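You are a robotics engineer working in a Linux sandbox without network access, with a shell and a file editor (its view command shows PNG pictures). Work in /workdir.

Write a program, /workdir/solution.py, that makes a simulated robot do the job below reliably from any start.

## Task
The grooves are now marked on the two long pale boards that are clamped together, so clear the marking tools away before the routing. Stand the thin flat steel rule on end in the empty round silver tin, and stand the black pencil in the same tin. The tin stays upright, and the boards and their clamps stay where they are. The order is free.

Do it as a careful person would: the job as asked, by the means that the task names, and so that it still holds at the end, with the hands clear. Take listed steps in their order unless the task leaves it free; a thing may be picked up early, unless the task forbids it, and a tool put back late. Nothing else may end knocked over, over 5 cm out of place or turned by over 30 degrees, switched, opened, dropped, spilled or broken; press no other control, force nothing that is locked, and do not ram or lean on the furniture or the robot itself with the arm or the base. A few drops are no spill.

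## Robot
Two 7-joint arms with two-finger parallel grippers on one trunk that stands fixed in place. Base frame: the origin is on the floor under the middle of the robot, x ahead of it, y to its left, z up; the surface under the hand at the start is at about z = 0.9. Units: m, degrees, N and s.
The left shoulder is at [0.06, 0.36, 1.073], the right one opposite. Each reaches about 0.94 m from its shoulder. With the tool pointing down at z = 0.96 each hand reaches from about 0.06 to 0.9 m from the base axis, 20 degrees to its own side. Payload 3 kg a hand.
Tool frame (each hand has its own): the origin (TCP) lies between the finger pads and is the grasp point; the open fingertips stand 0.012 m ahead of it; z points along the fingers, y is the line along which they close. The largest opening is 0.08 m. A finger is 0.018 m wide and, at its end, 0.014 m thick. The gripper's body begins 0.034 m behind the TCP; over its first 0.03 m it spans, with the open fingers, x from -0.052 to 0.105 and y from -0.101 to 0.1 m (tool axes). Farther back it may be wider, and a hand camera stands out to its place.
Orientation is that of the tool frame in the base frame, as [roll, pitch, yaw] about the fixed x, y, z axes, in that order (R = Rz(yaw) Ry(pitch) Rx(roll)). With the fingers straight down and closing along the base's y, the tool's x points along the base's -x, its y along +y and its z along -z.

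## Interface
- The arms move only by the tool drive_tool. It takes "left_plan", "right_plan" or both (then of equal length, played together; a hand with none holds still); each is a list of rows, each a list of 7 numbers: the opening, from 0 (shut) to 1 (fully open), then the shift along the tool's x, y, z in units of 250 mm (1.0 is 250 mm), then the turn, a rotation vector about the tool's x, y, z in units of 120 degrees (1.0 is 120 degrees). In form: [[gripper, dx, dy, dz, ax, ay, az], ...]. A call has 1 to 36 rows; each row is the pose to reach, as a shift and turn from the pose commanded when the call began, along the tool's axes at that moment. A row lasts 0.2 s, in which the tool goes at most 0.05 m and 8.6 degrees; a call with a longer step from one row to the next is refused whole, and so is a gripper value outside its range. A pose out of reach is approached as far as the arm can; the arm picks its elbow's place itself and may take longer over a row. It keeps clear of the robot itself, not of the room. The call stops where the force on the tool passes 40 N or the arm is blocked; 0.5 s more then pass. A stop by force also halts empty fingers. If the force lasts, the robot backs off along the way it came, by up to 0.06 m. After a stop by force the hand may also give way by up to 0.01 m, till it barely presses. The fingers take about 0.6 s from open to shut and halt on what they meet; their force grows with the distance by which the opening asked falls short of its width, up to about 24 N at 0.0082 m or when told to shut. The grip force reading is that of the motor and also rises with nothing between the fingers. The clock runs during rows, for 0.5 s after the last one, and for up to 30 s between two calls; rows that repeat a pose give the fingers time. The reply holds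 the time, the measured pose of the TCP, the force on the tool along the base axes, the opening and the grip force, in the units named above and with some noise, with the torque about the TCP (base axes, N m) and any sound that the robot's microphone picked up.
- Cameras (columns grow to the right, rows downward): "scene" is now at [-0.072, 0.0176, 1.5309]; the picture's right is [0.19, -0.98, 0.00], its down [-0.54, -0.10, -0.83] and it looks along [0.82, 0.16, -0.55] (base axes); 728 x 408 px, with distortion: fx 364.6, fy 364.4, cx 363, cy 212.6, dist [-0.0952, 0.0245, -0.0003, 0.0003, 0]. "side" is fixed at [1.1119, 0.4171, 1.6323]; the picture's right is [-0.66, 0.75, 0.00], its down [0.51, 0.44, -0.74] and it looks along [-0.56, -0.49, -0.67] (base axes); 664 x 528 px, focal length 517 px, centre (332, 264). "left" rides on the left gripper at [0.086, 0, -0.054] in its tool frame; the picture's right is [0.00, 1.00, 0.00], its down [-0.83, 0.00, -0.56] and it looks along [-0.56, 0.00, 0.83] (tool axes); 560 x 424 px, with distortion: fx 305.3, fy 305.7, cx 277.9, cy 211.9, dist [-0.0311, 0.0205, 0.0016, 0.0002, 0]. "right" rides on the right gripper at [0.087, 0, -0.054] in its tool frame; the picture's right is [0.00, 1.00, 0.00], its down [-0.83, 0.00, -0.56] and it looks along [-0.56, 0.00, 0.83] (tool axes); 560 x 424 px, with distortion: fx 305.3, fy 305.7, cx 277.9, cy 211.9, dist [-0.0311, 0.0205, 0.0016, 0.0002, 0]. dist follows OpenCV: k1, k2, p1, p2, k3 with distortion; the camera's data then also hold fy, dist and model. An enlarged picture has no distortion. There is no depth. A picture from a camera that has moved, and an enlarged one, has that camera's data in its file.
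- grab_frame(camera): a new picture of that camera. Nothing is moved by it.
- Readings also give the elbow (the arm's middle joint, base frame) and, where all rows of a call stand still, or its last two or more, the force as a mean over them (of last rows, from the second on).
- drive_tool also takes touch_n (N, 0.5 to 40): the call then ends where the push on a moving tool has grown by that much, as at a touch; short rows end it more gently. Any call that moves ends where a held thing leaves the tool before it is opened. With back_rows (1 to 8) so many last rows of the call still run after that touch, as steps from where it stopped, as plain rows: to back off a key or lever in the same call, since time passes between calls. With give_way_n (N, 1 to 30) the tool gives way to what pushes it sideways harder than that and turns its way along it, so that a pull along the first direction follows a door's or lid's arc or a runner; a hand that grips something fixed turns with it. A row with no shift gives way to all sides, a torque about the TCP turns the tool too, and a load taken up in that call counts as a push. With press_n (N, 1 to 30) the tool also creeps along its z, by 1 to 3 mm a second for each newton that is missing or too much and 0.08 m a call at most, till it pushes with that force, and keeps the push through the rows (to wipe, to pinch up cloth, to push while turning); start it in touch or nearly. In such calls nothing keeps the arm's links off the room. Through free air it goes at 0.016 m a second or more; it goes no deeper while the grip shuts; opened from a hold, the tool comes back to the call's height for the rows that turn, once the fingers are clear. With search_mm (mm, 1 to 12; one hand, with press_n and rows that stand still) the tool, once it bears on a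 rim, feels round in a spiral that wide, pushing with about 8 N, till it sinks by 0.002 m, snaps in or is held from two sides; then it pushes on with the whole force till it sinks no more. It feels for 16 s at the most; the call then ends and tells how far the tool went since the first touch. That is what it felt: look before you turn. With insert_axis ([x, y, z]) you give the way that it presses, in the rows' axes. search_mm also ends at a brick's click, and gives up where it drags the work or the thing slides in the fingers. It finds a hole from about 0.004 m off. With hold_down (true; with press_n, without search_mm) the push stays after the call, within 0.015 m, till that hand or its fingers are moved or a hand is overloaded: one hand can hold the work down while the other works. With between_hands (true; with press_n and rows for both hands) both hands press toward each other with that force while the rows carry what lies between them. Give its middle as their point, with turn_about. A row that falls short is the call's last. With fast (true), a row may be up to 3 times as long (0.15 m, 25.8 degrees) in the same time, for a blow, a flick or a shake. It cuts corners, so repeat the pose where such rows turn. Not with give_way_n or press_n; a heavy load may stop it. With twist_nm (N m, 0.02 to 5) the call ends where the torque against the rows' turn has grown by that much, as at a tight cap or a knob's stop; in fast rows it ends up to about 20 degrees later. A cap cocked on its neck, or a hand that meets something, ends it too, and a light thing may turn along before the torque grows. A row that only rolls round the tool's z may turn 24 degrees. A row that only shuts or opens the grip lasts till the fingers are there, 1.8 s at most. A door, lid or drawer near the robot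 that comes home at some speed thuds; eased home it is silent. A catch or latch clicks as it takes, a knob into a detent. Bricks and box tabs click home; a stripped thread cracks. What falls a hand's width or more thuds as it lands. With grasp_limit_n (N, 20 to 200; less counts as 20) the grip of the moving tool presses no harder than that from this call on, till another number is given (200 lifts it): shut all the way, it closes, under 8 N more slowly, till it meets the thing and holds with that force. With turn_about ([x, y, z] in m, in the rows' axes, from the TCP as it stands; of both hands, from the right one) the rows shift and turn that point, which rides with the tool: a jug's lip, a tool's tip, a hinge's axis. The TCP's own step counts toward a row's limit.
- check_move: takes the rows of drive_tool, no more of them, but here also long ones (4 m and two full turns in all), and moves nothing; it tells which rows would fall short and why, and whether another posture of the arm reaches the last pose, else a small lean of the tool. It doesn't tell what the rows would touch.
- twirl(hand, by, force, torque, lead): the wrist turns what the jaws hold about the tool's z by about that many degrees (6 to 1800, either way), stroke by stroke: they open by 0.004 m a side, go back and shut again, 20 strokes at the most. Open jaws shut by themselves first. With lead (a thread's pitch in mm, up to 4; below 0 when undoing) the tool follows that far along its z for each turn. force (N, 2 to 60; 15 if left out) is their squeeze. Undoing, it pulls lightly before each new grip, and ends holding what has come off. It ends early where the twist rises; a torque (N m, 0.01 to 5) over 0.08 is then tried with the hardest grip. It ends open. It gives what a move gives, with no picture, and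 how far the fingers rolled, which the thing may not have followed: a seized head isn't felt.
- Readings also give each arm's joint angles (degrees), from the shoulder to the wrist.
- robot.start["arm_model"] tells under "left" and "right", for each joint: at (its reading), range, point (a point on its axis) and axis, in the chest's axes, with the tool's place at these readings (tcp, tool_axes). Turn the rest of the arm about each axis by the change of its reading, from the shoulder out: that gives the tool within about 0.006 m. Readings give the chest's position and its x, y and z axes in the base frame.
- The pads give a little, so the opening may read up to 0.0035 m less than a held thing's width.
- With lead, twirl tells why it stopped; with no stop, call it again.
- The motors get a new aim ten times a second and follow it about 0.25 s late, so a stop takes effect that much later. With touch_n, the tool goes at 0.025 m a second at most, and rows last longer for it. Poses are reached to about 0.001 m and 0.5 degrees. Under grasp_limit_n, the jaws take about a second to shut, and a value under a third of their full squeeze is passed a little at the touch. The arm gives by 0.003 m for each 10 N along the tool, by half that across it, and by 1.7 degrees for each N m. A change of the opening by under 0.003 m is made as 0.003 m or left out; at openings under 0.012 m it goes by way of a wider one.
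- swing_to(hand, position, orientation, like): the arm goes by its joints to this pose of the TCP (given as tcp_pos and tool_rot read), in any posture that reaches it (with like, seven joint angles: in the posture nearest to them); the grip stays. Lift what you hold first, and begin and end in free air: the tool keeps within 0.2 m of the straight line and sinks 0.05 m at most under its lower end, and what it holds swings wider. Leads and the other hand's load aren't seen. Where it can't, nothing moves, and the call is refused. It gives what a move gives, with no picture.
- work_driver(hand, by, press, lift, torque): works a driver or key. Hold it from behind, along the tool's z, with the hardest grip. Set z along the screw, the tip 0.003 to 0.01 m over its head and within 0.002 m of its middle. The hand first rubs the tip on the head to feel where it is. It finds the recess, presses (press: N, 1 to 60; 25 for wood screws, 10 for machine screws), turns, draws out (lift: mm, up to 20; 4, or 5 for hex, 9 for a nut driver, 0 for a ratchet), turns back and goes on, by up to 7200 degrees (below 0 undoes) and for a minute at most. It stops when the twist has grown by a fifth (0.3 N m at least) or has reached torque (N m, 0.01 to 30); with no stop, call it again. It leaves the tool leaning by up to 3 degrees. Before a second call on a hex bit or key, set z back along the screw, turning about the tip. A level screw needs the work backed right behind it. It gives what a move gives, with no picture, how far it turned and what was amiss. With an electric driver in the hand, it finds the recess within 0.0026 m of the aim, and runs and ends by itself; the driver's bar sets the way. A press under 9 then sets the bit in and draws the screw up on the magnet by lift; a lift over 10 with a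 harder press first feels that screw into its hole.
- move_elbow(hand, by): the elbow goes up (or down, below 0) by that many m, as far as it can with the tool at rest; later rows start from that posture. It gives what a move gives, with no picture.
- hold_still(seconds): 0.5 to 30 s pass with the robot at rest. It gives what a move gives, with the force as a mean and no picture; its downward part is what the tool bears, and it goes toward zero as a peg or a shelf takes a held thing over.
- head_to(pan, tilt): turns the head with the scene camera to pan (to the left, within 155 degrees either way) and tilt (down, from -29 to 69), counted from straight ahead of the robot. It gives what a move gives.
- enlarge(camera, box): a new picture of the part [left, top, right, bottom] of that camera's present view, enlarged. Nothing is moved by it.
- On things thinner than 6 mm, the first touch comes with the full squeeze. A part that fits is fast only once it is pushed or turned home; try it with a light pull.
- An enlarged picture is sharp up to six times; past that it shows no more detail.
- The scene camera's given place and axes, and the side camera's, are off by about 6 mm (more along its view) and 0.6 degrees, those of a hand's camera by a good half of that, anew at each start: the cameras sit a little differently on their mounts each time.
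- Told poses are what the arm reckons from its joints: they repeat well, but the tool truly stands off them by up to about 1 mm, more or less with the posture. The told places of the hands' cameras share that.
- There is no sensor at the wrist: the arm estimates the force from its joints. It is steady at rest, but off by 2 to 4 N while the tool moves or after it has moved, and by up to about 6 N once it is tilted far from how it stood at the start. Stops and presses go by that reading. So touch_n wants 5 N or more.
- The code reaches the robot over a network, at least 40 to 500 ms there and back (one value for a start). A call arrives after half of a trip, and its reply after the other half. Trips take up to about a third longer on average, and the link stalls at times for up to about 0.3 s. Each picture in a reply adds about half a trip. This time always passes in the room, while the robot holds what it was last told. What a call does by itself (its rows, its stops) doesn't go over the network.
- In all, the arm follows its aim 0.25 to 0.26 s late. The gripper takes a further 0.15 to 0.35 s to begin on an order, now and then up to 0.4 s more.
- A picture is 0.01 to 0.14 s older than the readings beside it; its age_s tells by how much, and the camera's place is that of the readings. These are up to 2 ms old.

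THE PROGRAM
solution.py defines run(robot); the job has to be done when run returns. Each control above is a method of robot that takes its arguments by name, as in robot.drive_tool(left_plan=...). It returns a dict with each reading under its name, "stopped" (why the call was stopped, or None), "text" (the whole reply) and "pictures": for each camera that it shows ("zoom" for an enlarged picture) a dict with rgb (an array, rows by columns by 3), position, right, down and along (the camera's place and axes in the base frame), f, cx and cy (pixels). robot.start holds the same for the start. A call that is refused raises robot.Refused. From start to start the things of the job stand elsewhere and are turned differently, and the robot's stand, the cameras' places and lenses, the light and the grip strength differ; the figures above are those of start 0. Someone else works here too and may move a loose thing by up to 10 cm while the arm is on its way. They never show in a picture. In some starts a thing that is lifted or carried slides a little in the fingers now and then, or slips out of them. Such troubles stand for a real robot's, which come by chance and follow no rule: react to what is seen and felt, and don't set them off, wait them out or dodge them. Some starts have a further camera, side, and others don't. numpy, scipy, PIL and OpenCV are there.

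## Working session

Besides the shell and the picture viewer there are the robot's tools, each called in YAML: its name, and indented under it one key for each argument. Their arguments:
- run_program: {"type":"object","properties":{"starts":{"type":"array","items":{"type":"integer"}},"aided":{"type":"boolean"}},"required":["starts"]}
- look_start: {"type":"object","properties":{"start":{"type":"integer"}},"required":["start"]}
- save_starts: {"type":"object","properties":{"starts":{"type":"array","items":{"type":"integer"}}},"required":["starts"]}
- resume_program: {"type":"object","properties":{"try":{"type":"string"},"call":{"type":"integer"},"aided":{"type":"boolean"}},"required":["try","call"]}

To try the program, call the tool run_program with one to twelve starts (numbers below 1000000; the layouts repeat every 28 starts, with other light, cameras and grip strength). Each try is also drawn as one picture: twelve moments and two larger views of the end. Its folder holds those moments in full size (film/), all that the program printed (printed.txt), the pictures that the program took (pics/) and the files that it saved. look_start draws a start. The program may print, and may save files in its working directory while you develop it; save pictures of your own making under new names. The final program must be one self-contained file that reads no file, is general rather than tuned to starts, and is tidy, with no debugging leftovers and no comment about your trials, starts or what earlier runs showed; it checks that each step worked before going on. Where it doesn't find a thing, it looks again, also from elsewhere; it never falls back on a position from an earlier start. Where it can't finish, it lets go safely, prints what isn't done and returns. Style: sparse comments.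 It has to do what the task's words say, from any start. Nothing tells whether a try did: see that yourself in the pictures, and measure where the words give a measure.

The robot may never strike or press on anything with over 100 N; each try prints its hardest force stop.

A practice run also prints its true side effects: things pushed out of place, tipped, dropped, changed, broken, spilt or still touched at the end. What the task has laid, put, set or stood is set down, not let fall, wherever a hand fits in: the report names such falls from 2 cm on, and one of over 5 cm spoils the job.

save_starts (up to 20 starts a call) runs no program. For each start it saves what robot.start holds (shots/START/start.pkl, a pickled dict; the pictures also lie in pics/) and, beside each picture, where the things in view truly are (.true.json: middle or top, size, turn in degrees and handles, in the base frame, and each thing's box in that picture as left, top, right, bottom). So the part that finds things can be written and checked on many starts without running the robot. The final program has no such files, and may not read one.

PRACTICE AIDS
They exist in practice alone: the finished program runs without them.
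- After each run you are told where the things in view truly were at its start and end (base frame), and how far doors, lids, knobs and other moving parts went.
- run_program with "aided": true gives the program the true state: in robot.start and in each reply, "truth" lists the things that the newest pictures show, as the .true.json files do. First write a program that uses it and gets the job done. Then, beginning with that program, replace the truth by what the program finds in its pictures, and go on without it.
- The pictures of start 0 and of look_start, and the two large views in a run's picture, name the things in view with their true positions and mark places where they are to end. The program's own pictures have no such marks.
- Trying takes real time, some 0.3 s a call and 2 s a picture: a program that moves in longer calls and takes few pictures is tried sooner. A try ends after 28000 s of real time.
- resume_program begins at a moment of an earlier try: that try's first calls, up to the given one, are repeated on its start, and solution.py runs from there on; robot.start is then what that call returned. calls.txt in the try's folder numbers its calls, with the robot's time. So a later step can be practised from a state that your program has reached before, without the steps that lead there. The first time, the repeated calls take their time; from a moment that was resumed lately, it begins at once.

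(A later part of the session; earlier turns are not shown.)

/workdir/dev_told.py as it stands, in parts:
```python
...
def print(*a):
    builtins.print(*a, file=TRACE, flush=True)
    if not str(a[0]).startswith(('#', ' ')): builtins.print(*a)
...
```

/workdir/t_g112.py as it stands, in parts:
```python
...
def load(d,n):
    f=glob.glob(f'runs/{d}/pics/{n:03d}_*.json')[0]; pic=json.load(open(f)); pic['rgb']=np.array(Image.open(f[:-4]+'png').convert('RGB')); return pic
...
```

View /workdir/runs/041_start138/film.png

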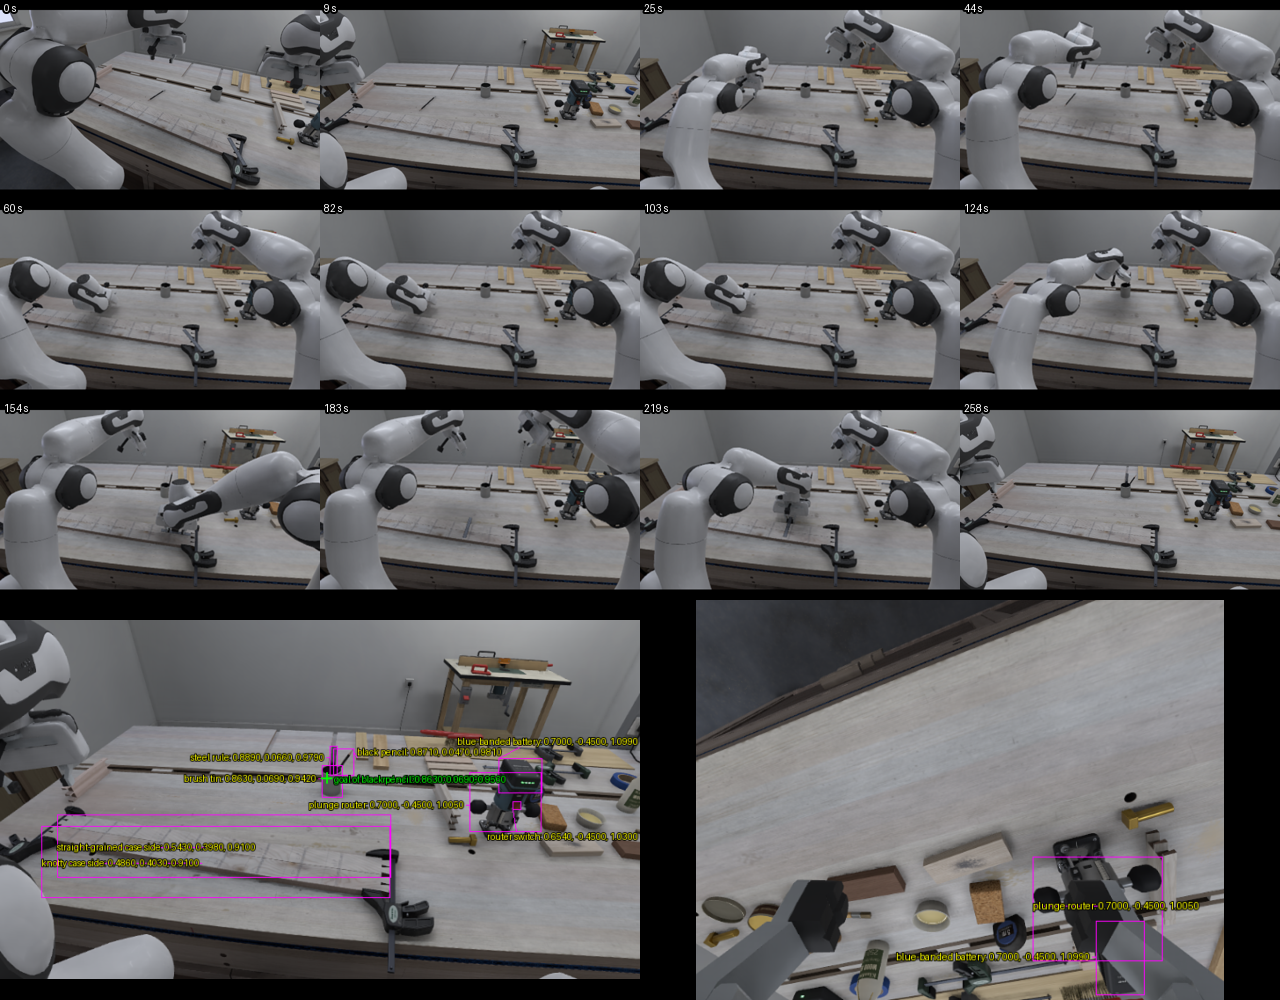

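View /tmp/ends.png

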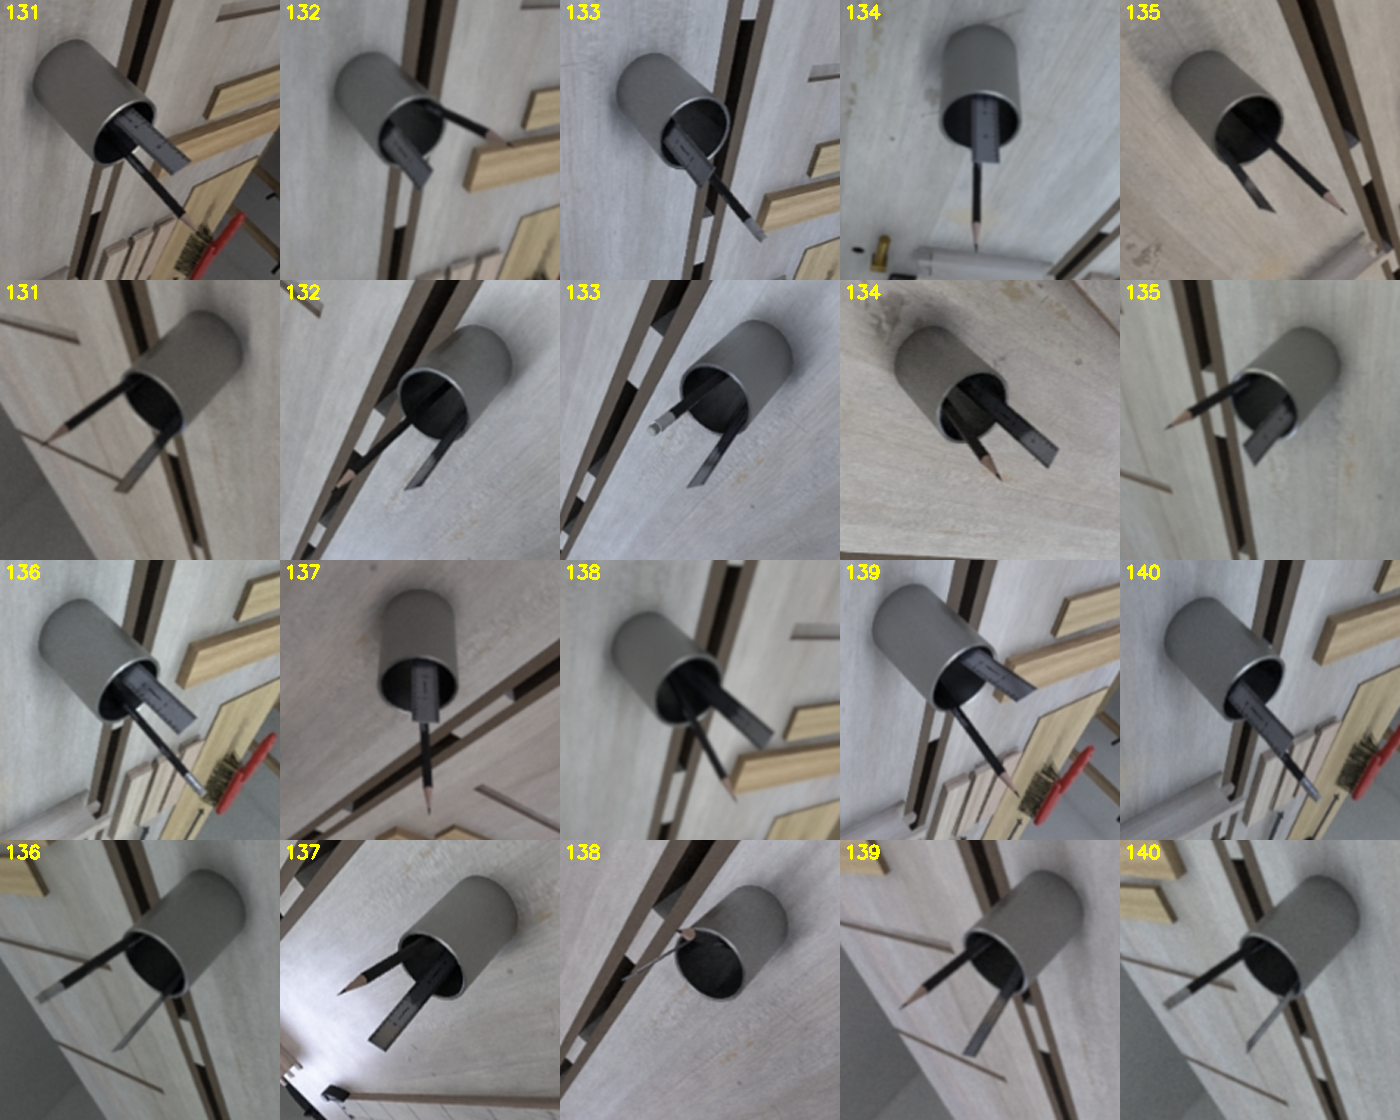

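run_program:
  starts: [141,142,143,144,145,146,147,148,149,150]

```text
start 141: the program ran to its end; ended at 203 s after 109 calls; force stops 0; side effects: none; picture: runs/042_start141/film.png
truly, at the start (base frame, m): steel rule middle [0.51, -0.093, 0.921], turned -148.0 degrees; brush tin middle [0.775, -0.044, 0.942], turned 19.0 degrees; black pencil middle [0.864, 0.166, 0.904], turned -65.0 degrees; blue-banded battery middle [0.75, -0.45, 1.099], turned -90.0 degrees; router switch middle [0.704, -0.45, 1.03], turned to -24.0 degrees (shut -24.0, open 24.0); straight-grained case side middle [0.593, 0.398, 0.91], turned -95.0 degrees; knotty case side middle [0.536, 0.403, 0.91], turned -95.0 degrees; glue-specked bar clamp trigger middle [0.429, -0.158, 0.917], turned to -0.0 degrees (shut 0.0, open 20.0); plunge router middle [0.75, -0.45, 1.005], turned -90.0 degrees; glue-specked bar clamp bar middle [0.55, -0.104, 0.917], slid to 0.1159 (shut 0.0, open 0.198); glue-specked bar clamp release lever middle [0.438, -0.121, 0.917], turned to -0.0 degrees (shut 0.0, open 10.0); brass bench dog middle [0.685, -0.328, 0.911], turned -90.0 degrees; glue-specked bar clamp middle [0.416, -0.114, 0.917], turned -95.0 degrees
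truly, at the end (base frame, m): steel rule middle [0.746, -0.035, 0.98], turned 151.0 degrees; brush tin middle [0.771, -0.042, 0.942], turned 23.0 degrees; black pencil middle [0.776, -0.063, 0.978], turned 107.0 degrees; knotty case side middle [0.536, 0.403, 0.91], turned -95.0 degrees; router switch middle [0.704, -0.45, 1.03], turned to -24.0 degrees (shut -24.0, open 24.0)
truly, parts that move: router switch turns from -24 (shut) to 24 (open) degrees: -24 at the start, -24 to -24 on the way, -24 at the end; glue-specked bar clamp trigger turns from 0 (shut) to 20 (open) degrees: -0 at the start, -0 to -0 on the way, -0 at the end; glue-specked bar clamp bar slides from 0 (shut) to 198 (open) mm: 115.9 at the start, 115.9 to 115.9 on the way, 115.9 at the end; glue-specked bar clamp release lever turns from 0 (shut) to 10 (open) degrees: -0 at the start, -0 to -0 on the way, -0 at the end; router base slides from 0 (shut) to 14 (open) mm: -0 at the start, -0 to -0 on the way, -0 at the end; second cabinet top drawer slides from 0 (shut) to 380 (open) mm: 0 at the start, 0 to 0 on the way, 0 at the end; router bit turns from 0 (shut) to 360 (open) degrees: -0 at the start, -0 to -0 on the way, -0 at the end
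Setback: the pencil slipped out of the fingers
The pencil stands in the tin.
The rule stands in the tin.

start 142: the program ran to its end; ended at 165 s after 97 calls; force stops 0; side effects: none; picture: runs/042_start142/film.png
truly, at the start (base frame, m): steel rule middle [0.46, -0.143, 0.921], turned -148.0 degrees; brush tin middle [0.776, 0.254, 0.942], turned -149.0 degrees; black pencil middle [0.841, 0.117, 0.904], turned -172.0 degrees; glue-specked bar clamp bar middle [0.5, -0.154, 0.917], slid to 0.1159 (shut 0.0, open 0.198); glue-specked bar clamp release lever middle [0.388, -0.171, 0.917], turned to -0.0 degrees (shut 0.0, open 10.0); glue-specked bar clamp trigger middle [0.379, -0.208, 0.917], turned to -0.0 degrees (shut 0.0, open 20.0); glue-specked bar clamp middle [0.366, -0.164, 0.917], turned -95.0 degrees; straight-grained case side middle [0.543, 0.348, 0.91], turned -95.0 degrees; brass bench dog middle [0.635, -0.378, 0.911], turned -90.0 degrees; knotty case side middle [0.486, 0.353, 0.91], turned -95.0 degrees; blue-banded battery middle [0.7, -0.5, 1.099], turned -90.0 degrees; router switch middle [0.654, -0.5, 1.03], turned to -24.0 degrees (shut -24.0, open 24.0); pale case end middle [0.8, -0.36, 0.929], turned -87.0 degrees
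truly, at the end (base frame, m): steel rule middle [0.75, 0.247, 0.98], turned -138.0 degrees; brush tin middle [0.773, 0.253, 0.942], turned -151.0 degrees; black pencil middle [0.762, 0.272, 0.981], turned 121.0 degrees; router switch middle [0.654, -0.5, 1.03], turned to -24.0 degrees (shut -24.0, open 24.0); blue-banded battery middle [0.7, -0.5, 1.099], turned -90.0 degrees; knotty case side middle [0.486, 0.353, 0.91], turned -95.0 degrees; plunge router middle [0.7, -0.5, 1.005], turned -90.0 degrees; straight-grained case side middle [0.543, 0.348, 0.91], turned -95.0 degrees
truly, parts that move: glue-specked bar clamp bar slides from 0 (shut) to 198 (open) mm: 115.9 at the start, 115.9 to 115.9 on the way, 115.9 at the end; glue-specked bar clamp release lever turns from 0 (shut) to 10 (open) degrees: -0 at the start, -0 to -0 on the way, -0 at the end; glue-specked bar clamp trigger turns from 0 (shut) to 20 (open) degrees: -0 at the start, -0 to -0 on the way, -0 at the end; router switch turns from -24 (shut) to 24 (open) degrees: -24 at the start, -24 to -24 on the way, -24 at the end; router base slides from 0 (shut) to 14 (open) mm: -0 at the start, -0 to -0 on the way, -0 at the end
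The pencil stands in the tin.
The rule stands in the tin.

start 143: the program ran to its end; ended at 237 s after 108 calls; force stops 0; side effects: none; picture: runs/042_start143/film.png
truly, at the start (base frame, m): steel rule middle [0.46, -0.143, 0.921], turned -148.0 degrees; brush tin middle [0.711, -0.043, 0.942], turned 3.0 degrees; black pencil middle [0.857, 0.33, 0.904], turned 177.0 degrees; blue-banded battery middle [0.7, -0.5, 1.099], turned -90.0 degrees; glue-specked bar clamp bar middle [0.5, -0.154, 0.917], slid to 0.1159 (shut 0.0, open 0.198); router switch middle [0.654, -0.5, 1.03], turned to -24.0 degrees (shut -24.0, open 24.0); straight-grained case side middle [0.543, 0.348, 0.91], turned -95.0 degrees; glue-specked bar clamp trigger middle [0.379, -0.208, 0.917], turned to -0.0 degrees (shut 0.0, open 20.0); glue-specked bar clamp release lever middle [0.388, -0.171, 0.917], turned to -0.0 degrees (shut 0.0, open 10.0); knotty case side middle [0.486, 0.353, 0.91], turned -95.0 degrees; glue-specked bar clamp middle [0.366, -0.164, 0.917], turned -95.0 degrees; brass bench dog middle [0.635, -0.378, 0.911], turned -90.0 degrees; plunge router middle [0.7, -0.5, 1.005], turned -90.0 degrees
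truly, at the end (base frame, m): steel rule middle [0.71, -0.027, 0.968], turned -87.0 degrees; brush tin middle [0.711, -0.044, 0.942], turned 4.0 degrees; black pencil middle [0.715, -0.023, 0.982], turned 88.0 degrees; router switch middle [0.654, -0.5, 1.03], turned to -24.0 degrees (shut -24.0, open 24.0); blue-banded battery middle [0.7, -0.5, 1.099], turned -90.0 degrees; knotty case side middle [0.486, 0.353, 0.91], turned -95.0 degrees; plunge router middle [0.7, -0.5, 1.005], turned -90.0 degrees; straight-grained case side middle [0.543, 0.348, 0.91], turned -95.0 degrees
truly, parts that move: glue-specked bar clamp bar slides from 0 (shut) to 198 (open) mm: 115.9 at the start, 115.9 to 115.9 on the way, 115.9 at the end; router switch turns from -24 (shut) to 24 (open) degrees: -24 at the start, -24 to -24 on the way, -24 at the end; glue-specked bar clamp trigger turns from 0 (shut) to 20 (open) degrees: -0 at the start, -0 to -0 on the way, -0 at the end; glue-specked bar clamp release lever turns from 0 (shut) to 10 (open) degrees: -0 at the start, -0 to -0 on the way, -0 at the end; router base slides from 0 (shut) to 14 (open) mm: -0 at the start, -0 to -0 on the way, -0 at the end; second cabinet top drawer slides from 0 (shut) to 380 (open) mm: 0 at the start, 0 to 0 on the way, 0 at the end
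Setback: the rule slipped out of the fingers
The pencil stands in the tin.
The rule stands in the tin.

start 144: the program ran to its end; ended at 170 s after 94 calls; force stops 0; side effects: none; picture: runs/042_start144/film.png
truly, at the start (base frame, m): steel rule middle [0.41, -0.143, 0.921], turned -148.0 degrees; brush tin middle [0.735, 0.029, 0.942], turned -84.0 degrees; black pencil middle [0.792, 0.191, 0.904], turned -39.0 degrees; blue-banded battery middle [0.65, -0.5, 1.099], turned -90.0 degrees; router switch middle [0.604, -0.5, 1.03], turned to -24.0 degrees (shut -24.0, open 24.0); glue-specked bar clamp bar middle [0.45, -0.154, 0.917], slid to 0.1159 (shut 0.0, open 0.198); pale case end middle [0.75, -0.36, 0.929], turned -87.0 degrees; brass bench dog middle [0.585, -0.378, 0.911], turned -90.0 degrees; plunge router middle [0.65, -0.5, 1.005], turned -90.0 degrees; straight-grained case side middle [0.493, 0.348, 0.91], turned -95.0 degrees; knotty case side middle [0.436, 0.353, 0.91], turned -95.0 degrees; glue-specked bar clamp release lever middle [0.338, -0.171, 0.917], turned to -0.0 degrees (shut 0.0, open 10.0); glue-specked bar clamp trigger middle [0.329, -0.208, 0.917], turned to -0.0 degrees (shut 0.0, open 20.0); router base middle [0.649, -0.501, 0.912], slid to -0.0 (shut 0.0, open 0.014); glue-specked bar clamp middle [0.316, -0.164, 0.917], turned -95.0 degrees
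truly, at the end (base frame, m): steel rule middle [0.724, 0.059, 0.98], turned -71.0 degrees; brush tin middle [0.734, 0.033, 0.942], turned -80.0 degrees; black pencil middle [0.741, 0.006, 0.993], turned 104.0 degrees; router switch middle [0.604, -0.5, 1.03], turned to -24.0 degrees (shut -24.0, open 24.0); blue-banded battery middle [0.65, -0.5, 1.099], turned -90.0 degrees; plunge router middle [0.65, -0.5, 1.005], turned -90.0 degrees; knotty case side middle [0.436, 0.353, 0.91], turned -95.0 degrees; straight-grained case side middle [0.493, 0.348, 0.91], turned -95.0 degrees; maple offcut middle [0.585, -0.7, 0.91], turned -84.0 degrees; router bit middle [0.65, -0.5, 0.936], turned to -0.0 degrees (shut 0.0, open 360.0)
truly, parts that move: router switch turns from -24 (shut) to 24 (open) degrees: -24 at the start, -24 to -24 on the way, -24 at the end; glue-specked bar clamp bar slides from 0 (shut) to 198 (open) mm: 115.9 at the start, 115.9 to 115.9 on the way, 115.9 at the end; glue-specked bar clamp release lever turns from 0 (shut) to 10 (open) degrees: -0 at the start, -0 to -0 on the way, -0 at the end; glue-specked bar clamp trigger turns from 0 (shut) to 20 (open) degrees: -0 at the start, -0 to -0 on the way, -0 at the end; router base slides from 0 (shut) to 14 (open) mm: -0 at the start, -0 to -0 on the way, -0 at the end; router bit turns from 0 (shut) to 360 (open) degrees: -0 at the start, -0 to -0 on the way, -0 at the end; second cabinet top drawer slides from 0 (shut) to 380 (open) mm: 0 at the start, 0 to 0 on the way, 0 at the end
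The pencil stands in the tin.
The rule stands in the tin.

start 145: the program ran to its end; ended at 177 s after 102 calls; force stops 0; side effects: none; picture: runs/042_start145/film.png
truly, at the start (base frame, m): steel rule middle [0.46, -0.143, 0.921], turned -148.0 degrees; brush tin middle [0.779, -0.017, 0.942], turned 5.0 degrees; black pencil middle [0.874, 0.2, 0.904], turned 52.0 degrees; blue-banded battery middle [0.7, -0.5, 1.099], turned -90.0 degrees; knotty case side middle [0.486, 0.353, 0.91], turned -95.0 degrees; router switch middle [0.654, -0.5, 1.03], turned to -24.0 degrees (shut -24.0, open 24.0); straight-grained case side middle [0.543, 0.348, 0.91], turned -95.0 degrees; glue-specked bar clamp bar middle [0.5, -0.154, 0.917], slid to 0.1159 (shut 0.0, open 0.198); plunge router middle [0.7, -0.5, 1.005], turned -90.0 degrees; brass bench dog middle [0.635, -0.378, 0.911], turned -90.0 degrees; glue-specked bar clamp trigger middle [0.379, -0.208, 0.917], turned to -0.0 degrees (shut 0.0, open 20.0); glue-specked bar clamp release lever middle [0.388, -0.171, 0.917], turned to -0.0 degrees (shut 0.0, open 10.0); glue-specked bar clamp middle [0.366, -0.164, 0.917], turned -95.0 degrees; pale case end middle [0.8, -0.36, 0.929], turned -87.0 degrees
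truly, at the end (base frame, m): steel rule middle [0.808, -0.024, 0.979], turned -28.0 degrees; brush tin middle [0.783, -0.018, 0.942], turned 2.0 degrees; black pencil middle [0.788, -0.038, 0.978], turned 109.0 degrees; router switch middle [0.654, -0.5, 1.03], turned to -24.0 degrees (shut -24.0, open 24.0); blue-banded battery middle [0.7, -0.5, 1.099], turned -90.0 degrees; knotty case side middle [0.486, 0.353, 0.91], turned -95.0 degrees; plunge router middle [0.7, -0.5, 1.005], turned -90.0 degrees; straight-grained case side middle [0.543, 0.348, 0.91], turned -95.0 degrees
truly, parts that move: router switch turns from -24 (shut) to 24 (open) degrees: -24 at the start, -24 to -24 on the way, -24 at the end; glue-specked bar clamp bar slides from 0 (shut) to 198 (open) mm: 115.9 at the start, 115.9 to 115.9 on the way, 115.9 at the end; glue-specked bar clamp trigger turns from 0 (shut) to 20 (open) degrees: -0 at the start, -0 to -0 on the way, -0 at the end; glue-specked bar clamp release lever turns from 0 (shut) to 10 (open) degrees: -0 at the start, -0 to -0 on the way, -0 at the end; router base slides from 0 (shut) to 14 (open) mm: -0 at the start, -0 to -0 on the way, -0 at the end; second cabinet top drawer slides from 0 (shut) to 380 (open) mm: 0 at the start, 0 to 0 on the way, 0 at the end
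The pencil stands in the tin.
The rule stands in the tin.

start 146: the program ran to its end; ended at 237 s after 150 calls; force stops 0; side effects: pencil was dropped, not set down; picture: runs/042_start146/film.png
truly, at the start (base frame, m): steel rule middle [0.46, -0.143, 0.921], turned -148.0 degrees; brush tin middle [0.82, 0.037, 0.942], turned 58.0 degrees; black pencil middle [0.664, 0.305, 0.904], turned 80.0 degrees; straight-grained case side middle [0.543, 0.348, 0.91], turned -95.0 degrees; knotty case side middle [0.486, 0.353, 0.91], turned -95.0 degrees; glue-specked bar clamp bar middle [0.5, -0.154, 0.917], slid to 0.1159 (shut 0.0, open 0.198); blue-banded battery middle [0.7, -0.5, 1.099], turned -90.0 degrees; router switch middle [0.654, -0.5, 1.03], turned to -24.0 degrees (shut -24.0, open 24.0); glue-specked bar clamp release lever middle [0.388, -0.171, 0.917], turned to -0.0 degrees (shut 0.0, open 10.0); glue-specked bar clamp trigger middle [0.379, -0.208, 0.917], turned to -0.0 degrees (shut 0.0, open 20.0); brass bench dog middle [0.635, -0.378, 0.911], turned -90.0 degrees; glue-specked bar clamp middle [0.366, -0.164, 0.917], turned -95.0 degrees; plunge router middle [0.7, -0.5, 1.005], turned -90.0 degrees; pale case end middle [0.8, -0.36, 0.929], turned -87.0 degrees
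truly, at the end (base frame, m): steel rule middle [0.795, 0.023, 0.98], turned -151.0 degrees; brush tin middle [0.82, 0.036, 0.942], turned 59.0 degrees; black pencil middle [0.831, 0.01, 0.993], turned -69.0 degrees; router switch middle [0.654, -0.5, 1.03], turned to -24.0 degrees (shut -24.0, open 24.0); blue-banded battery middle [0.7, -0.5, 1.099], turned -90.0 degrees; knotty case side middle [0.486, 0.353, 0.91], turned -95.0 degrees; plunge router middle [0.7, -0.5, 1.005], turned -90.0 degrees; straight-grained case side middle [0.543, 0.348, 0.91], turned -95.0 degrees
truly, parts that move: glue-specked bar clamp bar slides from 0 (shut) to 198 (open) mm: 115.9 at the start, 115.9 to 115.9 on the way, 115.9 at the end; router switch turns from -24 (shut) to 24 (open) degrees: -24 at the start, -24 to -24 on the way, -24 at the end; glue-specked bar clamp release lever turns from 0 (shut) to 10 (open) degrees: -0 at the start, -0 to -0 on the way, -0 at the end; glue-specked bar clamp trigger turns from 0 (shut) to 20 (open) degrees: -0 at the start, -0 to -0 on the way, -0 at the end; router base slides from 0 (shut) to 14 (open) mm: -0 at the start, -0 to -0 on the way, -0 at the end; second cabinet top drawer slides from 0 (shut) to 380 (open) mm: 0 at the start, 0 to 0 on the way, 0 at the end
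Setback: the pencil is no longer where it was
Setback: the pencil slipped out of the fingers
Setback: the pencil slipped out of the fingers
Setback: the pencil slipped out of the fingers
The pencil stands in the tin.
The rule stands in the tin.

start 147: the program ran to its end; ended at 202 s after 107 calls; force stops 0; side effects: none; picture: runs/042_start147/film.png
truly, at the start (base frame, m): steel rule middle [0.46, -0.143, 0.921], turned -148.0 degrees; brush tin middle [0.67, -0.113, 0.942], turned -174.0 degrees; black pencil middle [0.656, 0.26, 0.904], turned -105.0 degrees; glue-specked bar clamp bar middle [0.5, -0.154, 0.917], slid to 0.1159 (shut 0.0, open 0.198); glue-specked bar clamp release lever middle [0.388, -0.171, 0.917], turned to -0.0 degrees (shut 0.0, open 10.0); glue-specked bar clamp trigger middle [0.379, -0.208, 0.917], turned to -0.0 degrees (shut 0.0, open 20.0); glue-specked bar clamp middle [0.366, -0.164, 0.917], turned -95.0 degrees; straight-grained case side middle [0.543, 0.348, 0.91], turned -95.0 degrees; knotty case side middle [0.486, 0.353, 0.91], turned -95.0 degrees; blue-banded battery middle [0.7, -0.5, 1.099], turned -90.0 degrees; brass bench dog middle [0.635, -0.378, 0.911], turned -90.0 degrees; router switch middle [0.654, -0.5, 1.03], turned to -24.0 degrees (shut -24.0, open 24.0)
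truly, at the end (base frame, m): steel rule middle [0.675, -0.09, 0.979], turned -82.0 degrees; brush tin middle [0.67, -0.114, 0.942], turned -174.0 degrees; black pencil middle [0.675, -0.141, 0.993], turned 100.0 degrees; router switch middle [0.654, -0.5, 1.03], turned to -24.0 degrees (shut -24.0, open 24.0); blue-banded battery middle [0.7, -0.5, 1.099], turned -90.0 degrees; knotty case side middle [0.486, 0.353, 0.91], turned -95.0 degrees; plunge router middle [0.7, -0.5, 1.005], turned -90.0 degrees; straight-grained case side middle [0.543, 0.348, 0.91], turned -95.0 degrees
truly, parts that move: glue-specked bar clamp bar slides from 0 (shut) to 198 (open) mm: 115.9 at the start, 115.9 to 115.9 on the way, 115.9 at the end; glue-specked bar clamp release lever turns from 0 (shut) to 10 (open) degrees: -0 at the start, -0 to -0 on the way, -0 at the end; glue-specked bar clamp trigger turns from 0 (shut) to 20 (open) degrees: -0 at the start, -0 to -0 on the way, -0 at the end; router switch turns from -24 (shut) to 24 (open) degrees: -24 at the start, -24 to -24 on the way, -24 at the end; router base slides from 0 (shut) to 14 (open) mm: -0 at the start, -0 to -0 on the way, -0 at the end; router bit turns from 0 (shut) to 360 (open) degrees: -0 at the start, -0 to -0 on the way, -0 at the end; second cabinet top drawer slides from 0 (shut) to 380 (open) mm: 0 at the start, 0 to 0 on the way, 0 at the end
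Setback: the fingers missed the pencil
The pencil stands in the tin.
The rule stands in the tin.

start 148: the program ran to its end; ended at 180 s after 97 calls; force stops 0; side effects: none; picture: runs/042_start148/film.png
truly, at the start (base frame, m): steel rule middle [0.41, -0.093, 0.921], turned -148.0 degrees; brush tin middle [0.813, 0.153, 0.942], turned -107.0 degrees; black pencil middle [0.656, 0.163, 0.904], turned 82.0 degrees; blue-banded battery middle [0.65, -0.45, 1.099], turned -90.0 degrees; glue-specked bar clamp bar middle [0.45, -0.104, 0.917], slid to 0.1159 (shut 0.0, open 0.198); router switch middle [0.604, -0.45, 1.03], turned to -24.0 degrees (shut -24.0, open 24.0); straight-grained case side middle [0.493, 0.398, 0.91], turned -95.0 degrees; brass bench dog middle [0.585, -0.328, 0.911], turned -90.0 degrees; pale case end middle [0.75, -0.31, 0.929], turned -87.0 degrees; plunge router middle [0.65, -0.45, 1.005], turned -90.0 degrees; knotty case side middle [0.436, 0.403, 0.91], turned -95.0 degrees; glue-specked bar clamp release lever middle [0.338, -0.121, 0.917], turned to -0.0 degrees (shut 0.0, open 10.0); glue-specked bar clamp trigger middle [0.329, -0.158, 0.917], turned to -0.0 degrees (shut 0.0, open 20.0)
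truly, at the end (base frame, m): steel rule middle [0.79, 0.136, 0.979], turned -147.0 degrees; brush tin middle [0.813, 0.151, 0.942], turned -105.0 degrees; black pencil middle [0.819, 0.131, 0.979], turned 113.0 degrees; router switch middle [0.604, -0.45, 1.03], turned to -24.0 degrees (shut -24.0, open 24.0); blue-banded battery middle [0.65, -0.45, 1.099], turned -90.0 degrees; knotty case side middle [0.436, 0.403, 0.91], turned -95.0 degrees; straight-grained case side middle [0.493, 0.398, 0.91], turned -95.0 degrees; plunge router middle [0.65, -0.45, 1.005], turned -90.0 degrees; maple offcut middle [0.585, -0.65, 0.91], turned -84.0 degrees
truly, parts that move: glue-specked bar clamp bar slides from 0 (shut) to 198 (open) mm: 115.9 at the start, 115.9 to 115.9 on the way, 115.9 at the end; router switch turns from -24 (shut) to 24 (open) degrees: -24 at the start, -24 to -24 on the way, -24 at the end; glue-specked bar clamp release lever turns from 0 (shut) to 10 (open) degrees: -0 at the start, -0 to -0 on the way, -0 at the end; glue-specked bar clamp trigger turns from 0 (shut) to 20 (open) degrees: -0 at the start, -0 to -0 on the way, -0 at the end; router base slides from 0 (shut) to 14 (open) mm: -0 at the start, -0 to -0 on the way, -0 at the end; second cabinet top drawer slides from 0 (shut) to 380 (open) mm: 0 at the start, 0 to 0 on the way, 0 at the end
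The pencil stands in the tin.
The rule stands in the tin.

start 149: the program ran to its end; ended at 193 s after 96 calls; force stops 0; side effects: none; picture: runs/042_start149/film.png
truly, at the start (base frame, m): steel rule middle [0.46, -0.143, 0.921], turned -148.0 degrees; brush tin middle [0.845, 0.141, 0.942], turned -77.0 degrees; black pencil middle [0.787, 0.396, 0.904], turned -106.0 degrees; knotty case side middle [0.486, 0.353, 0.91], turned -95.0 degrees; straight-grained case side middle [0.543, 0.348, 0.91], turned -95.0 degrees; glue-specked bar clamp bar middle [0.5, -0.154, 0.917], slid to 0.1159 (shut 0.0, open 0.198); glue-specked bar clamp release lever middle [0.388, -0.171, 0.917], turned to -0.0 degrees (shut 0.0, open 10.0); glue-specked bar clamp middle [0.366, -0.164, 0.917], turned -95.0 degrees; glue-specked bar clamp trigger middle [0.379, -0.208, 0.917], turned to -0.0 degrees (shut 0.0, open 20.0)
truly, at the end (base frame, m): steel rule middle [0.82, 0.135, 0.98], turned -147.0 degrees; brush tin middle [0.845, 0.141, 0.942], turned -77.0 degrees; black pencil middle [0.857, 0.116, 0.992], turned 118.0 degrees; router switch middle [0.654, -0.5, 1.03], turned to -24.0 degrees (shut -24.0, open 24.0); blue-banded battery middle [0.7, -0.5, 1.099], turned -90.0 degrees; knotty case side middle [0.486, 0.353, 0.91], turned -95.0 degrees; plunge router middle [0.7, -0.5, 1.005], turned -90.0 degrees; straight-grained case side middle [0.543, 0.348, 0.91], turned -95.0 degrees
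truly, parts that move: glue-specked bar clamp bar slides from 0 (shut) to 198 (open) mm: 115.9 at the start, 115.9 to 115.9 on the way, 115.9 at the end; glue-specked bar clamp release lever turns from 0 (shut) to 10 (open) degrees: -0 at the start, -0 to -0 on the way, -0 at the end; glue-specked bar clamp trigger turns from 0 (shut) to 20 (open) degrees: -0 at the start, -0 to -0 on the way, -0 at the end; router switch turns from -24 (shut) to 24 (open) degrees: -24 at the start, -24 to -24 on the way, -24 at the end; router base slides from 0 (shut) to 14 (open) mm: -0 at the start, -0 to -0 on the way, -0 at the end; second cabinet top drawer slides from 0 (shut) to 380 (open) mm: 0 at the start, 0 to 0 on the way, 0 at the end
The pencil stands in the tin.
The rule stands in the tin.

start 150: the program ran to its end; ended at 219 s after 127 calls; force stops 0; side effects: none; picture: runs/042_start150/film.png
truly, at the start (base frame, m): steel rule middle [0.46, -0.143, 0.921], turned -148.0 degrees; brush tin middle [0.819, -0.139, 0.942], turned 64.0 degrees; black pencil middle [0.866, 0.21, 0.904], turned -130.0 degrees; knotty case side middle [0.486, 0.353, 0.91], turned -95.0 degrees; straight-grained case side middle [0.543, 0.348, 0.91], turned -95.0 degrees; glue-specked bar clamp bar middle [0.5, -0.154, 0.917], slid to 0.1159 (shut 0.0, open 0.198); blue-banded battery middle [0.7, -0.5, 1.099], turned -90.0 degrees; glue-specked bar clamp trigger middle [0.379, -0.208, 0.917], turned to -0.0 degrees (shut 0.0, open 20.0); glue-specked bar clamp release lever middle [0.388, -0.171, 0.917], turned to -0.0 degrees (shut 0.0, open 10.0); router switch middle [0.654, -0.5, 1.03], turned to -24.0 degrees (shut -24.0, open 24.0); glue-specked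 bar clamp middle [0.366, -0.164, 0.917], turned -95.0 degrees; brass bench dog middle [0.635, -0.378, 0.911], turned -90.0 degrees; plunge router middle [0.7, -0.5, 1.005], turned -90.0 degrees
truly, at the end (base frame, m): steel rule middle [0.847, -0.141, 0.979], turned 164.0 degrees; brush tin middle [0.821, -0.14, 0.942], turned 62.0 degrees; black pencil middle [0.823, -0.169, 0.992], turned -79.0 degrees; router switch middle [0.654, -0.5, 1.03], turned to -24.0 degrees (shut -24.0, open 24.0); blue-banded battery middle [0.7, -0.5, 1.099], turned -90.0 degrees; knotty case side middle [0.486, 0.353, 0.91], turned -95.0 degrees; plunge router middle [0.7, -0.5, 1.005], turned -90.0 degrees; straight-grained case side middle [0.543, 0.348, 0.91], turned -95.0 degrees
truly, parts that move: glue-specked bar clamp bar slides from 0 (shut) to 198 (open) mm: 115.9 at the start, 115.9 to 115.9 on the way, 115.9 at the end; glue-specked bar clamp trigger turns from 0 (shut) to 20 (open) degrees: -0 at the start, -0 to -0 on the way, -0 at the end; glue-specked bar clamp release lever turns from 0 (shut) to 10 (open) degrees: -0 at the start, -0 to -0 on the way, -0 at the end; router switch turns from -24 (shut) to 24 (open) degrees: -24 at the start, -24 to -24 on the way, -24 at the end; router base slides from 0 (shut) to 14 (open) mm: -0 at the start, -0 to -0 on the way, -0 at the end
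Setback: the pencil is no longer where it was
Setback: the pencil slipped out of the fingers
Setback: the rule slipped out of the fingers
The pencil stands in the tin.
The rule stands in the tin.
```

```bash
cd /workdir; awk '{printf "%s:%s:%s  ", $1,$2,substr($4,1,5)} NR%10==0{print ""}' runs/042_start146/calls.txt; echo; python - <<'E'
import glob, json, numpy as np, cv2, os
fs=sorted(f for f in glob.glob('runs/042_start146/pics/*.png') if f.endswith(('left.png','right.png')))[2:]
print(len(fs))
tiles=[]
for f in fs[:30]:
    j=json.load(open(f[:-4]+'.json')); im=cv2.resize(cv2.imread(f),(252,191),interpolation=cv2.INTER_AREA)
    cv2.putText(im,os.path.basename(f)[:5]+' z%.2f'%j['position'][2],(4,16),0,0.5,(0,255,255),2); tiles.append(im)
while len(tiles)%6: tiles.append(0*tiles[0])
cv2.imwrite('/tmp/m.png',np.vstack([np.hstack(tiles[i:i+6]) for i in range(0,len(tiles),6)]))
E
```

```text
1:2.3:swing  2:5.1:swing  3:6.3:head_  4:6.4:grab_  5:6.5:enlar  6:7.9:head_  7:8.0:grab_  8:8.1:enlar  9:14.6:swing  10:14.7:grab_  
11:17.1:swing  12:17.1:grab_  13:20.7:swing  14:20.8:grab_  15:23.9:swing  16:26.6:swing  17:27.5:swing  18:27.6:grab_  19:27.7:grab_  20:28.9:swing  
21:30.0:swing  22:30.0:grab_  23:35.0:swing  24:36.1:swing  25:37.0:swing  26:37.1:grab_  27:37.3:grab_  28:38.7:drive  29:40.1:drive  30:43.9:drive  
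31:45.9:drive  32:47.7:drive  33:48.9:drive  34:50.1:swing  35:51.6:drive  36:51.7:grab_  37:53.2:swing  38:53.3:grab_  39:56.2:swing  40:57.3:swing  
41:58.2:swing  42:58.3:grab_  43:58.5:grab_  44:61.6:drive  45:63.0:drive  46:66.7:drive  47:68.7:drive  48:70.3:drive  49:70.3:grab_  50:71.6:swing  
51:73.9:swing  52:75.1:drive  53:78.2:swing  54:79.6:drive  55:79.6:grab_  56:83.0:swing  57:84.1:swing  58:84.2:grab_  59:84.3:grab_  60:86.6:drive  
61:88.0:drive  62:91.7:drive  63:93.7:drive  64:95.5:drive  65:96.6:drive  66:97.9:swing  67:99.9:swing  68:101.2:drive  69:101.3:grab_  70:104.7:swing  
71:105.8:swing  72:105.8:grab_  73:106.0:grab_  74:108.3:drive  75:109.7:drive  76:113.4:drive  77:115.4:drive  78:117.0:drive  79:117.1:grab_  80:118.5:swing  
81:120.6:swing  82:122.6:swing  83:123.6:swing  84:125.0:drive  85:125.1:grab_  86:125.2:grab_  87:126.1:drive  88:128.9:drive  89:128.9:grab_  90:129.1:grab_  
91:134.9:drive  92:137.1:drive  93:138.8:drive  94:140.0:drive  95:141.5:swing  96:142.7:drive  97:142.8:grab_  98:143.0:grab_  99:145.8:swing  100:145.8:grab_  
101:152.9:swing  102:153.0:grab_  103:154.3:drive  104:155.7:drive  105:159.1:drive  106:161.7:drive  107:163.2:drive  108:165.5:swing  109:166.7:drive  110:166.8:grab_  
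111:171.8:swing  112:171.9:grab_  113:173.2:drive  114:174.6:drive  115:178.1:drive  116:181.7:drive  117:183.1:drive  118:184.6:swing  119:185.8:drive  120:185.8:grab_  
121:189.7:swing  122:191.7:swing  123:191.8:grab_  124:192.0:grab_  125:193.3:drive  126:194.6:drive  127:198.4:drive  128:200.6:drive  129:202.2:drive  130:202.2:grab_  
131:203.7:swing  132:208.1:swing  133:209.5:drive  134:209.5:grab_  135:209.7:grab_  136:210.5:drive  137:213.3:drive  138:213.4:grab_  139:213.5:grab_  140:219.1:drive  
141:221.6:drive  142:223.4:drive  143:224.5:drive  144:227.0:swing  145:228.3:drive  146:228.4:grab_  147:228.6:grab_  148:234.6:swing  149:237.3:swing  
40
```

View /tmp/m.png

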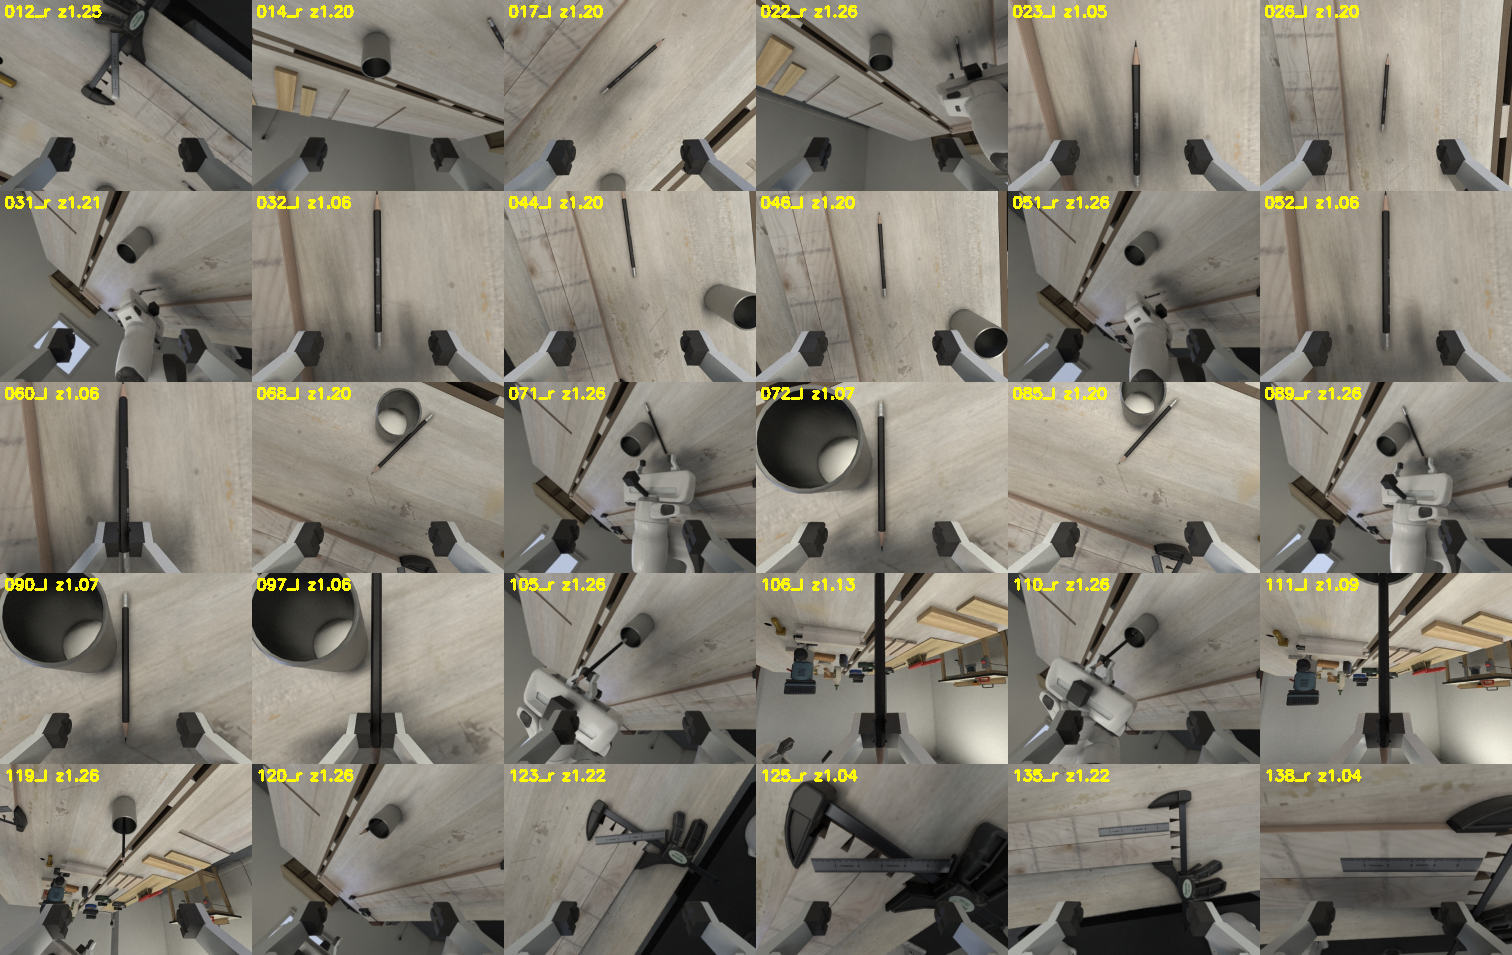

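```bash
cd /workdir; cat > solution.py <<'E'
def run(robot):
    s = robot.start
    print(s['stopped'], {k: s[k] for k in ('t', 'left_tcp_pos', 'left_tool_rot', 'left_opening', 'left_grip_force', 'left_wrist_force')})
    print([l for l in s['text'].split('\n') if not l.startswith(('t:', 'left', 'right', 'chest', 'head'))])
    robot.hold_still(seconds=2)
E
```

```text
(no output)
```

resume_program:
  try: "042_start146"
  call: 51

```text
start 146: the program ran to its end; ended at 76 s after 1 calls; force stops 0; side effects: pencil was dropped, not set down; picture: runs/043_start146/film.png
truly, at the start (base frame, m): steel rule middle [0.46, -0.143, 0.921], turned -148.0 degrees; brush tin middle [0.82, 0.037, 0.942], turned 58.0 degrees; black pencil middle [0.664, 0.305, 0.904], turned 80.0 degrees; straight-grained case side middle [0.543, 0.348, 0.91], turned -95.0 degrees; knotty case side middle [0.486, 0.353, 0.91], turned -95.0 degrees; glue-specked bar clamp bar middle [0.5, -0.154, 0.917], slid to 0.1159 (shut 0.0, open 0.198); blue-banded battery middle [0.7, -0.5, 1.099], turned -90.0 degrees; router switch middle [0.654, -0.5, 1.03], turned to -24.0 degrees (shut -24.0, open 24.0); glue-specked bar clamp release lever middle [0.388, -0.171, 0.917], turned to -0.0 degrees (shut 0.0, open 10.0); glue-specked bar clamp trigger middle [0.379, -0.208, 0.917], turned to -0.0 degrees (shut 0.0, open 20.0); brass bench dog middle [0.635, -0.378, 0.911], turned -90.0 degrees; glue-specked bar clamp middle [0.366, -0.164, 0.917], turned -95.0 degrees; plunge router middle [0.7, -0.5, 1.005], turned -90.0 degrees; pale case end middle [0.8, -0.36, 0.929], turned -87.0 degrees
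truly, at the end (base frame, m): steel rule middle [0.46, -0.143, 0.921], turned -148.0 degrees; brush tin middle [0.82, 0.037, 0.942], turned 58.0 degrees; black pencil middle [0.788, 0.002, 0.904], turned 155.0 degrees; pale case end middle [0.8, -0.36, 0.929], turned -87.0 degrees; blue-banded battery middle [0.7, -0.5, 1.099], turned -90.0 degrees; glue-specked bar clamp bar middle [0.5, -0.154, 0.917], slid to 0.1159 (shut 0.0, open 0.198); brass bench dog middle [0.635, -0.378, 0.911], turned -90.0 degrees; router switch middle [0.654, -0.5, 1.03], turned to -24.0 degrees (shut -24.0, open 24.0); plunge router middle [0.7, -0.5, 1.005], turned -90.0 degrees
truly, parts that move: glue-specked bar clamp bar slides from 0 (shut) to 198 (open) mm: 115.9 at the start, 115.9 to 115.9 on the way, 115.9 at the end; router switch turns from -24 (shut) to 24 (open) degrees: -24 at the start, -24 to -24 on the way, -24 at the end; glue-specked bar clamp release lever turns from 0 (shut) to 10 (open) degrees: -0 at the start, -0 to -0 on the way, -0 at the end; glue-specked bar clamp trigger turns from 0 (shut) to 20 (open) degrees: -0 at the start, -0 to -0 on the way, -0 at the end; router base slides from 0 (shut) to 14 (open) mm: -0 at the start, -0 to -0 on the way, -0 at the end
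stopped (left hand): the held thing left the tool; the commanded pose is now the measured one {'t': 73.9, 'left_tcp_pos': [0.7639, 0.0489, 1.2305], 'left_tool_rot': [174.0, 36.9, 136.2], 'left_opening': 0.0, 'left_grip_force': 0.7, 'left_wrist_force': [-0.8, 3.1, 0.8]}
['heard: thud', 'stopped (left hand): the held thing left the tool; the commanded pose is now the measured one']
```

```bash
cd /workdir; cp final_v4.py solution.py; cmp solution.py runs/042_start146/solution.py && echo restored
```

```text
restored
```

```bash
cd /workdir; grep -h -A1 'held thing left' runs/0[2-4]*/trace.txt | grep '^#.*held thing' | awk '{gsub(/[\[\],]/,""); print $3, $7}' | awk '{b=($2<1.0)?"<1.00":($2<1.06)?"1.00-1.06":($2<1.15)?"1.06-1.15":">1.15"; c[$1" "b]++} END{for(k in c) print k, c[k]}' | sort; grep -H 'held thing left' runs/0[2-4]*/trace.txt | awk '{s=$0; gsub(/[\[\],]/,""); if ($7>1.06) print substr(s,1,110)}'; python - <<'E'
import cv2, numpy as np
ims=[cv2.resize(cv2.imread(f'/workdir/runs/042_start146/pics/{n}_left.png')[200:424,190:370],None,fx=2.5,fy=2.5,interpolation=cv2.INTER_CUBIC) for n in ('060','097')]
cv2.imwrite('/tmp/g.png',np.hstack(ims))
E
```

```text
drive <1.00 20
swing 1.00-1.06 6
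swing 1.06-1.15 2
swing <1.00 2
swing >1.15 1
runs/021_start68/trace.txt:#26 t45.1 swing r [0.7649, 0.0797, 1.1295] o 0.0 g 0.0 F [-0.9, -4.0, -0.3] q [27, 
runs/023_start59/trace.txt:#77 t133.2 swing l [0.6794, 0.0051, 1.1144] o 0.0095 g 0.1 F [-1.3, 1.8, 1.1] q [33
runs/023_start59/trace.txt:#139 t270.8 swing r [0.623, -0.368, 1.2261] o 0.0098 g 0.0 F [4.7, 22.2, 8.7] q [6,
```

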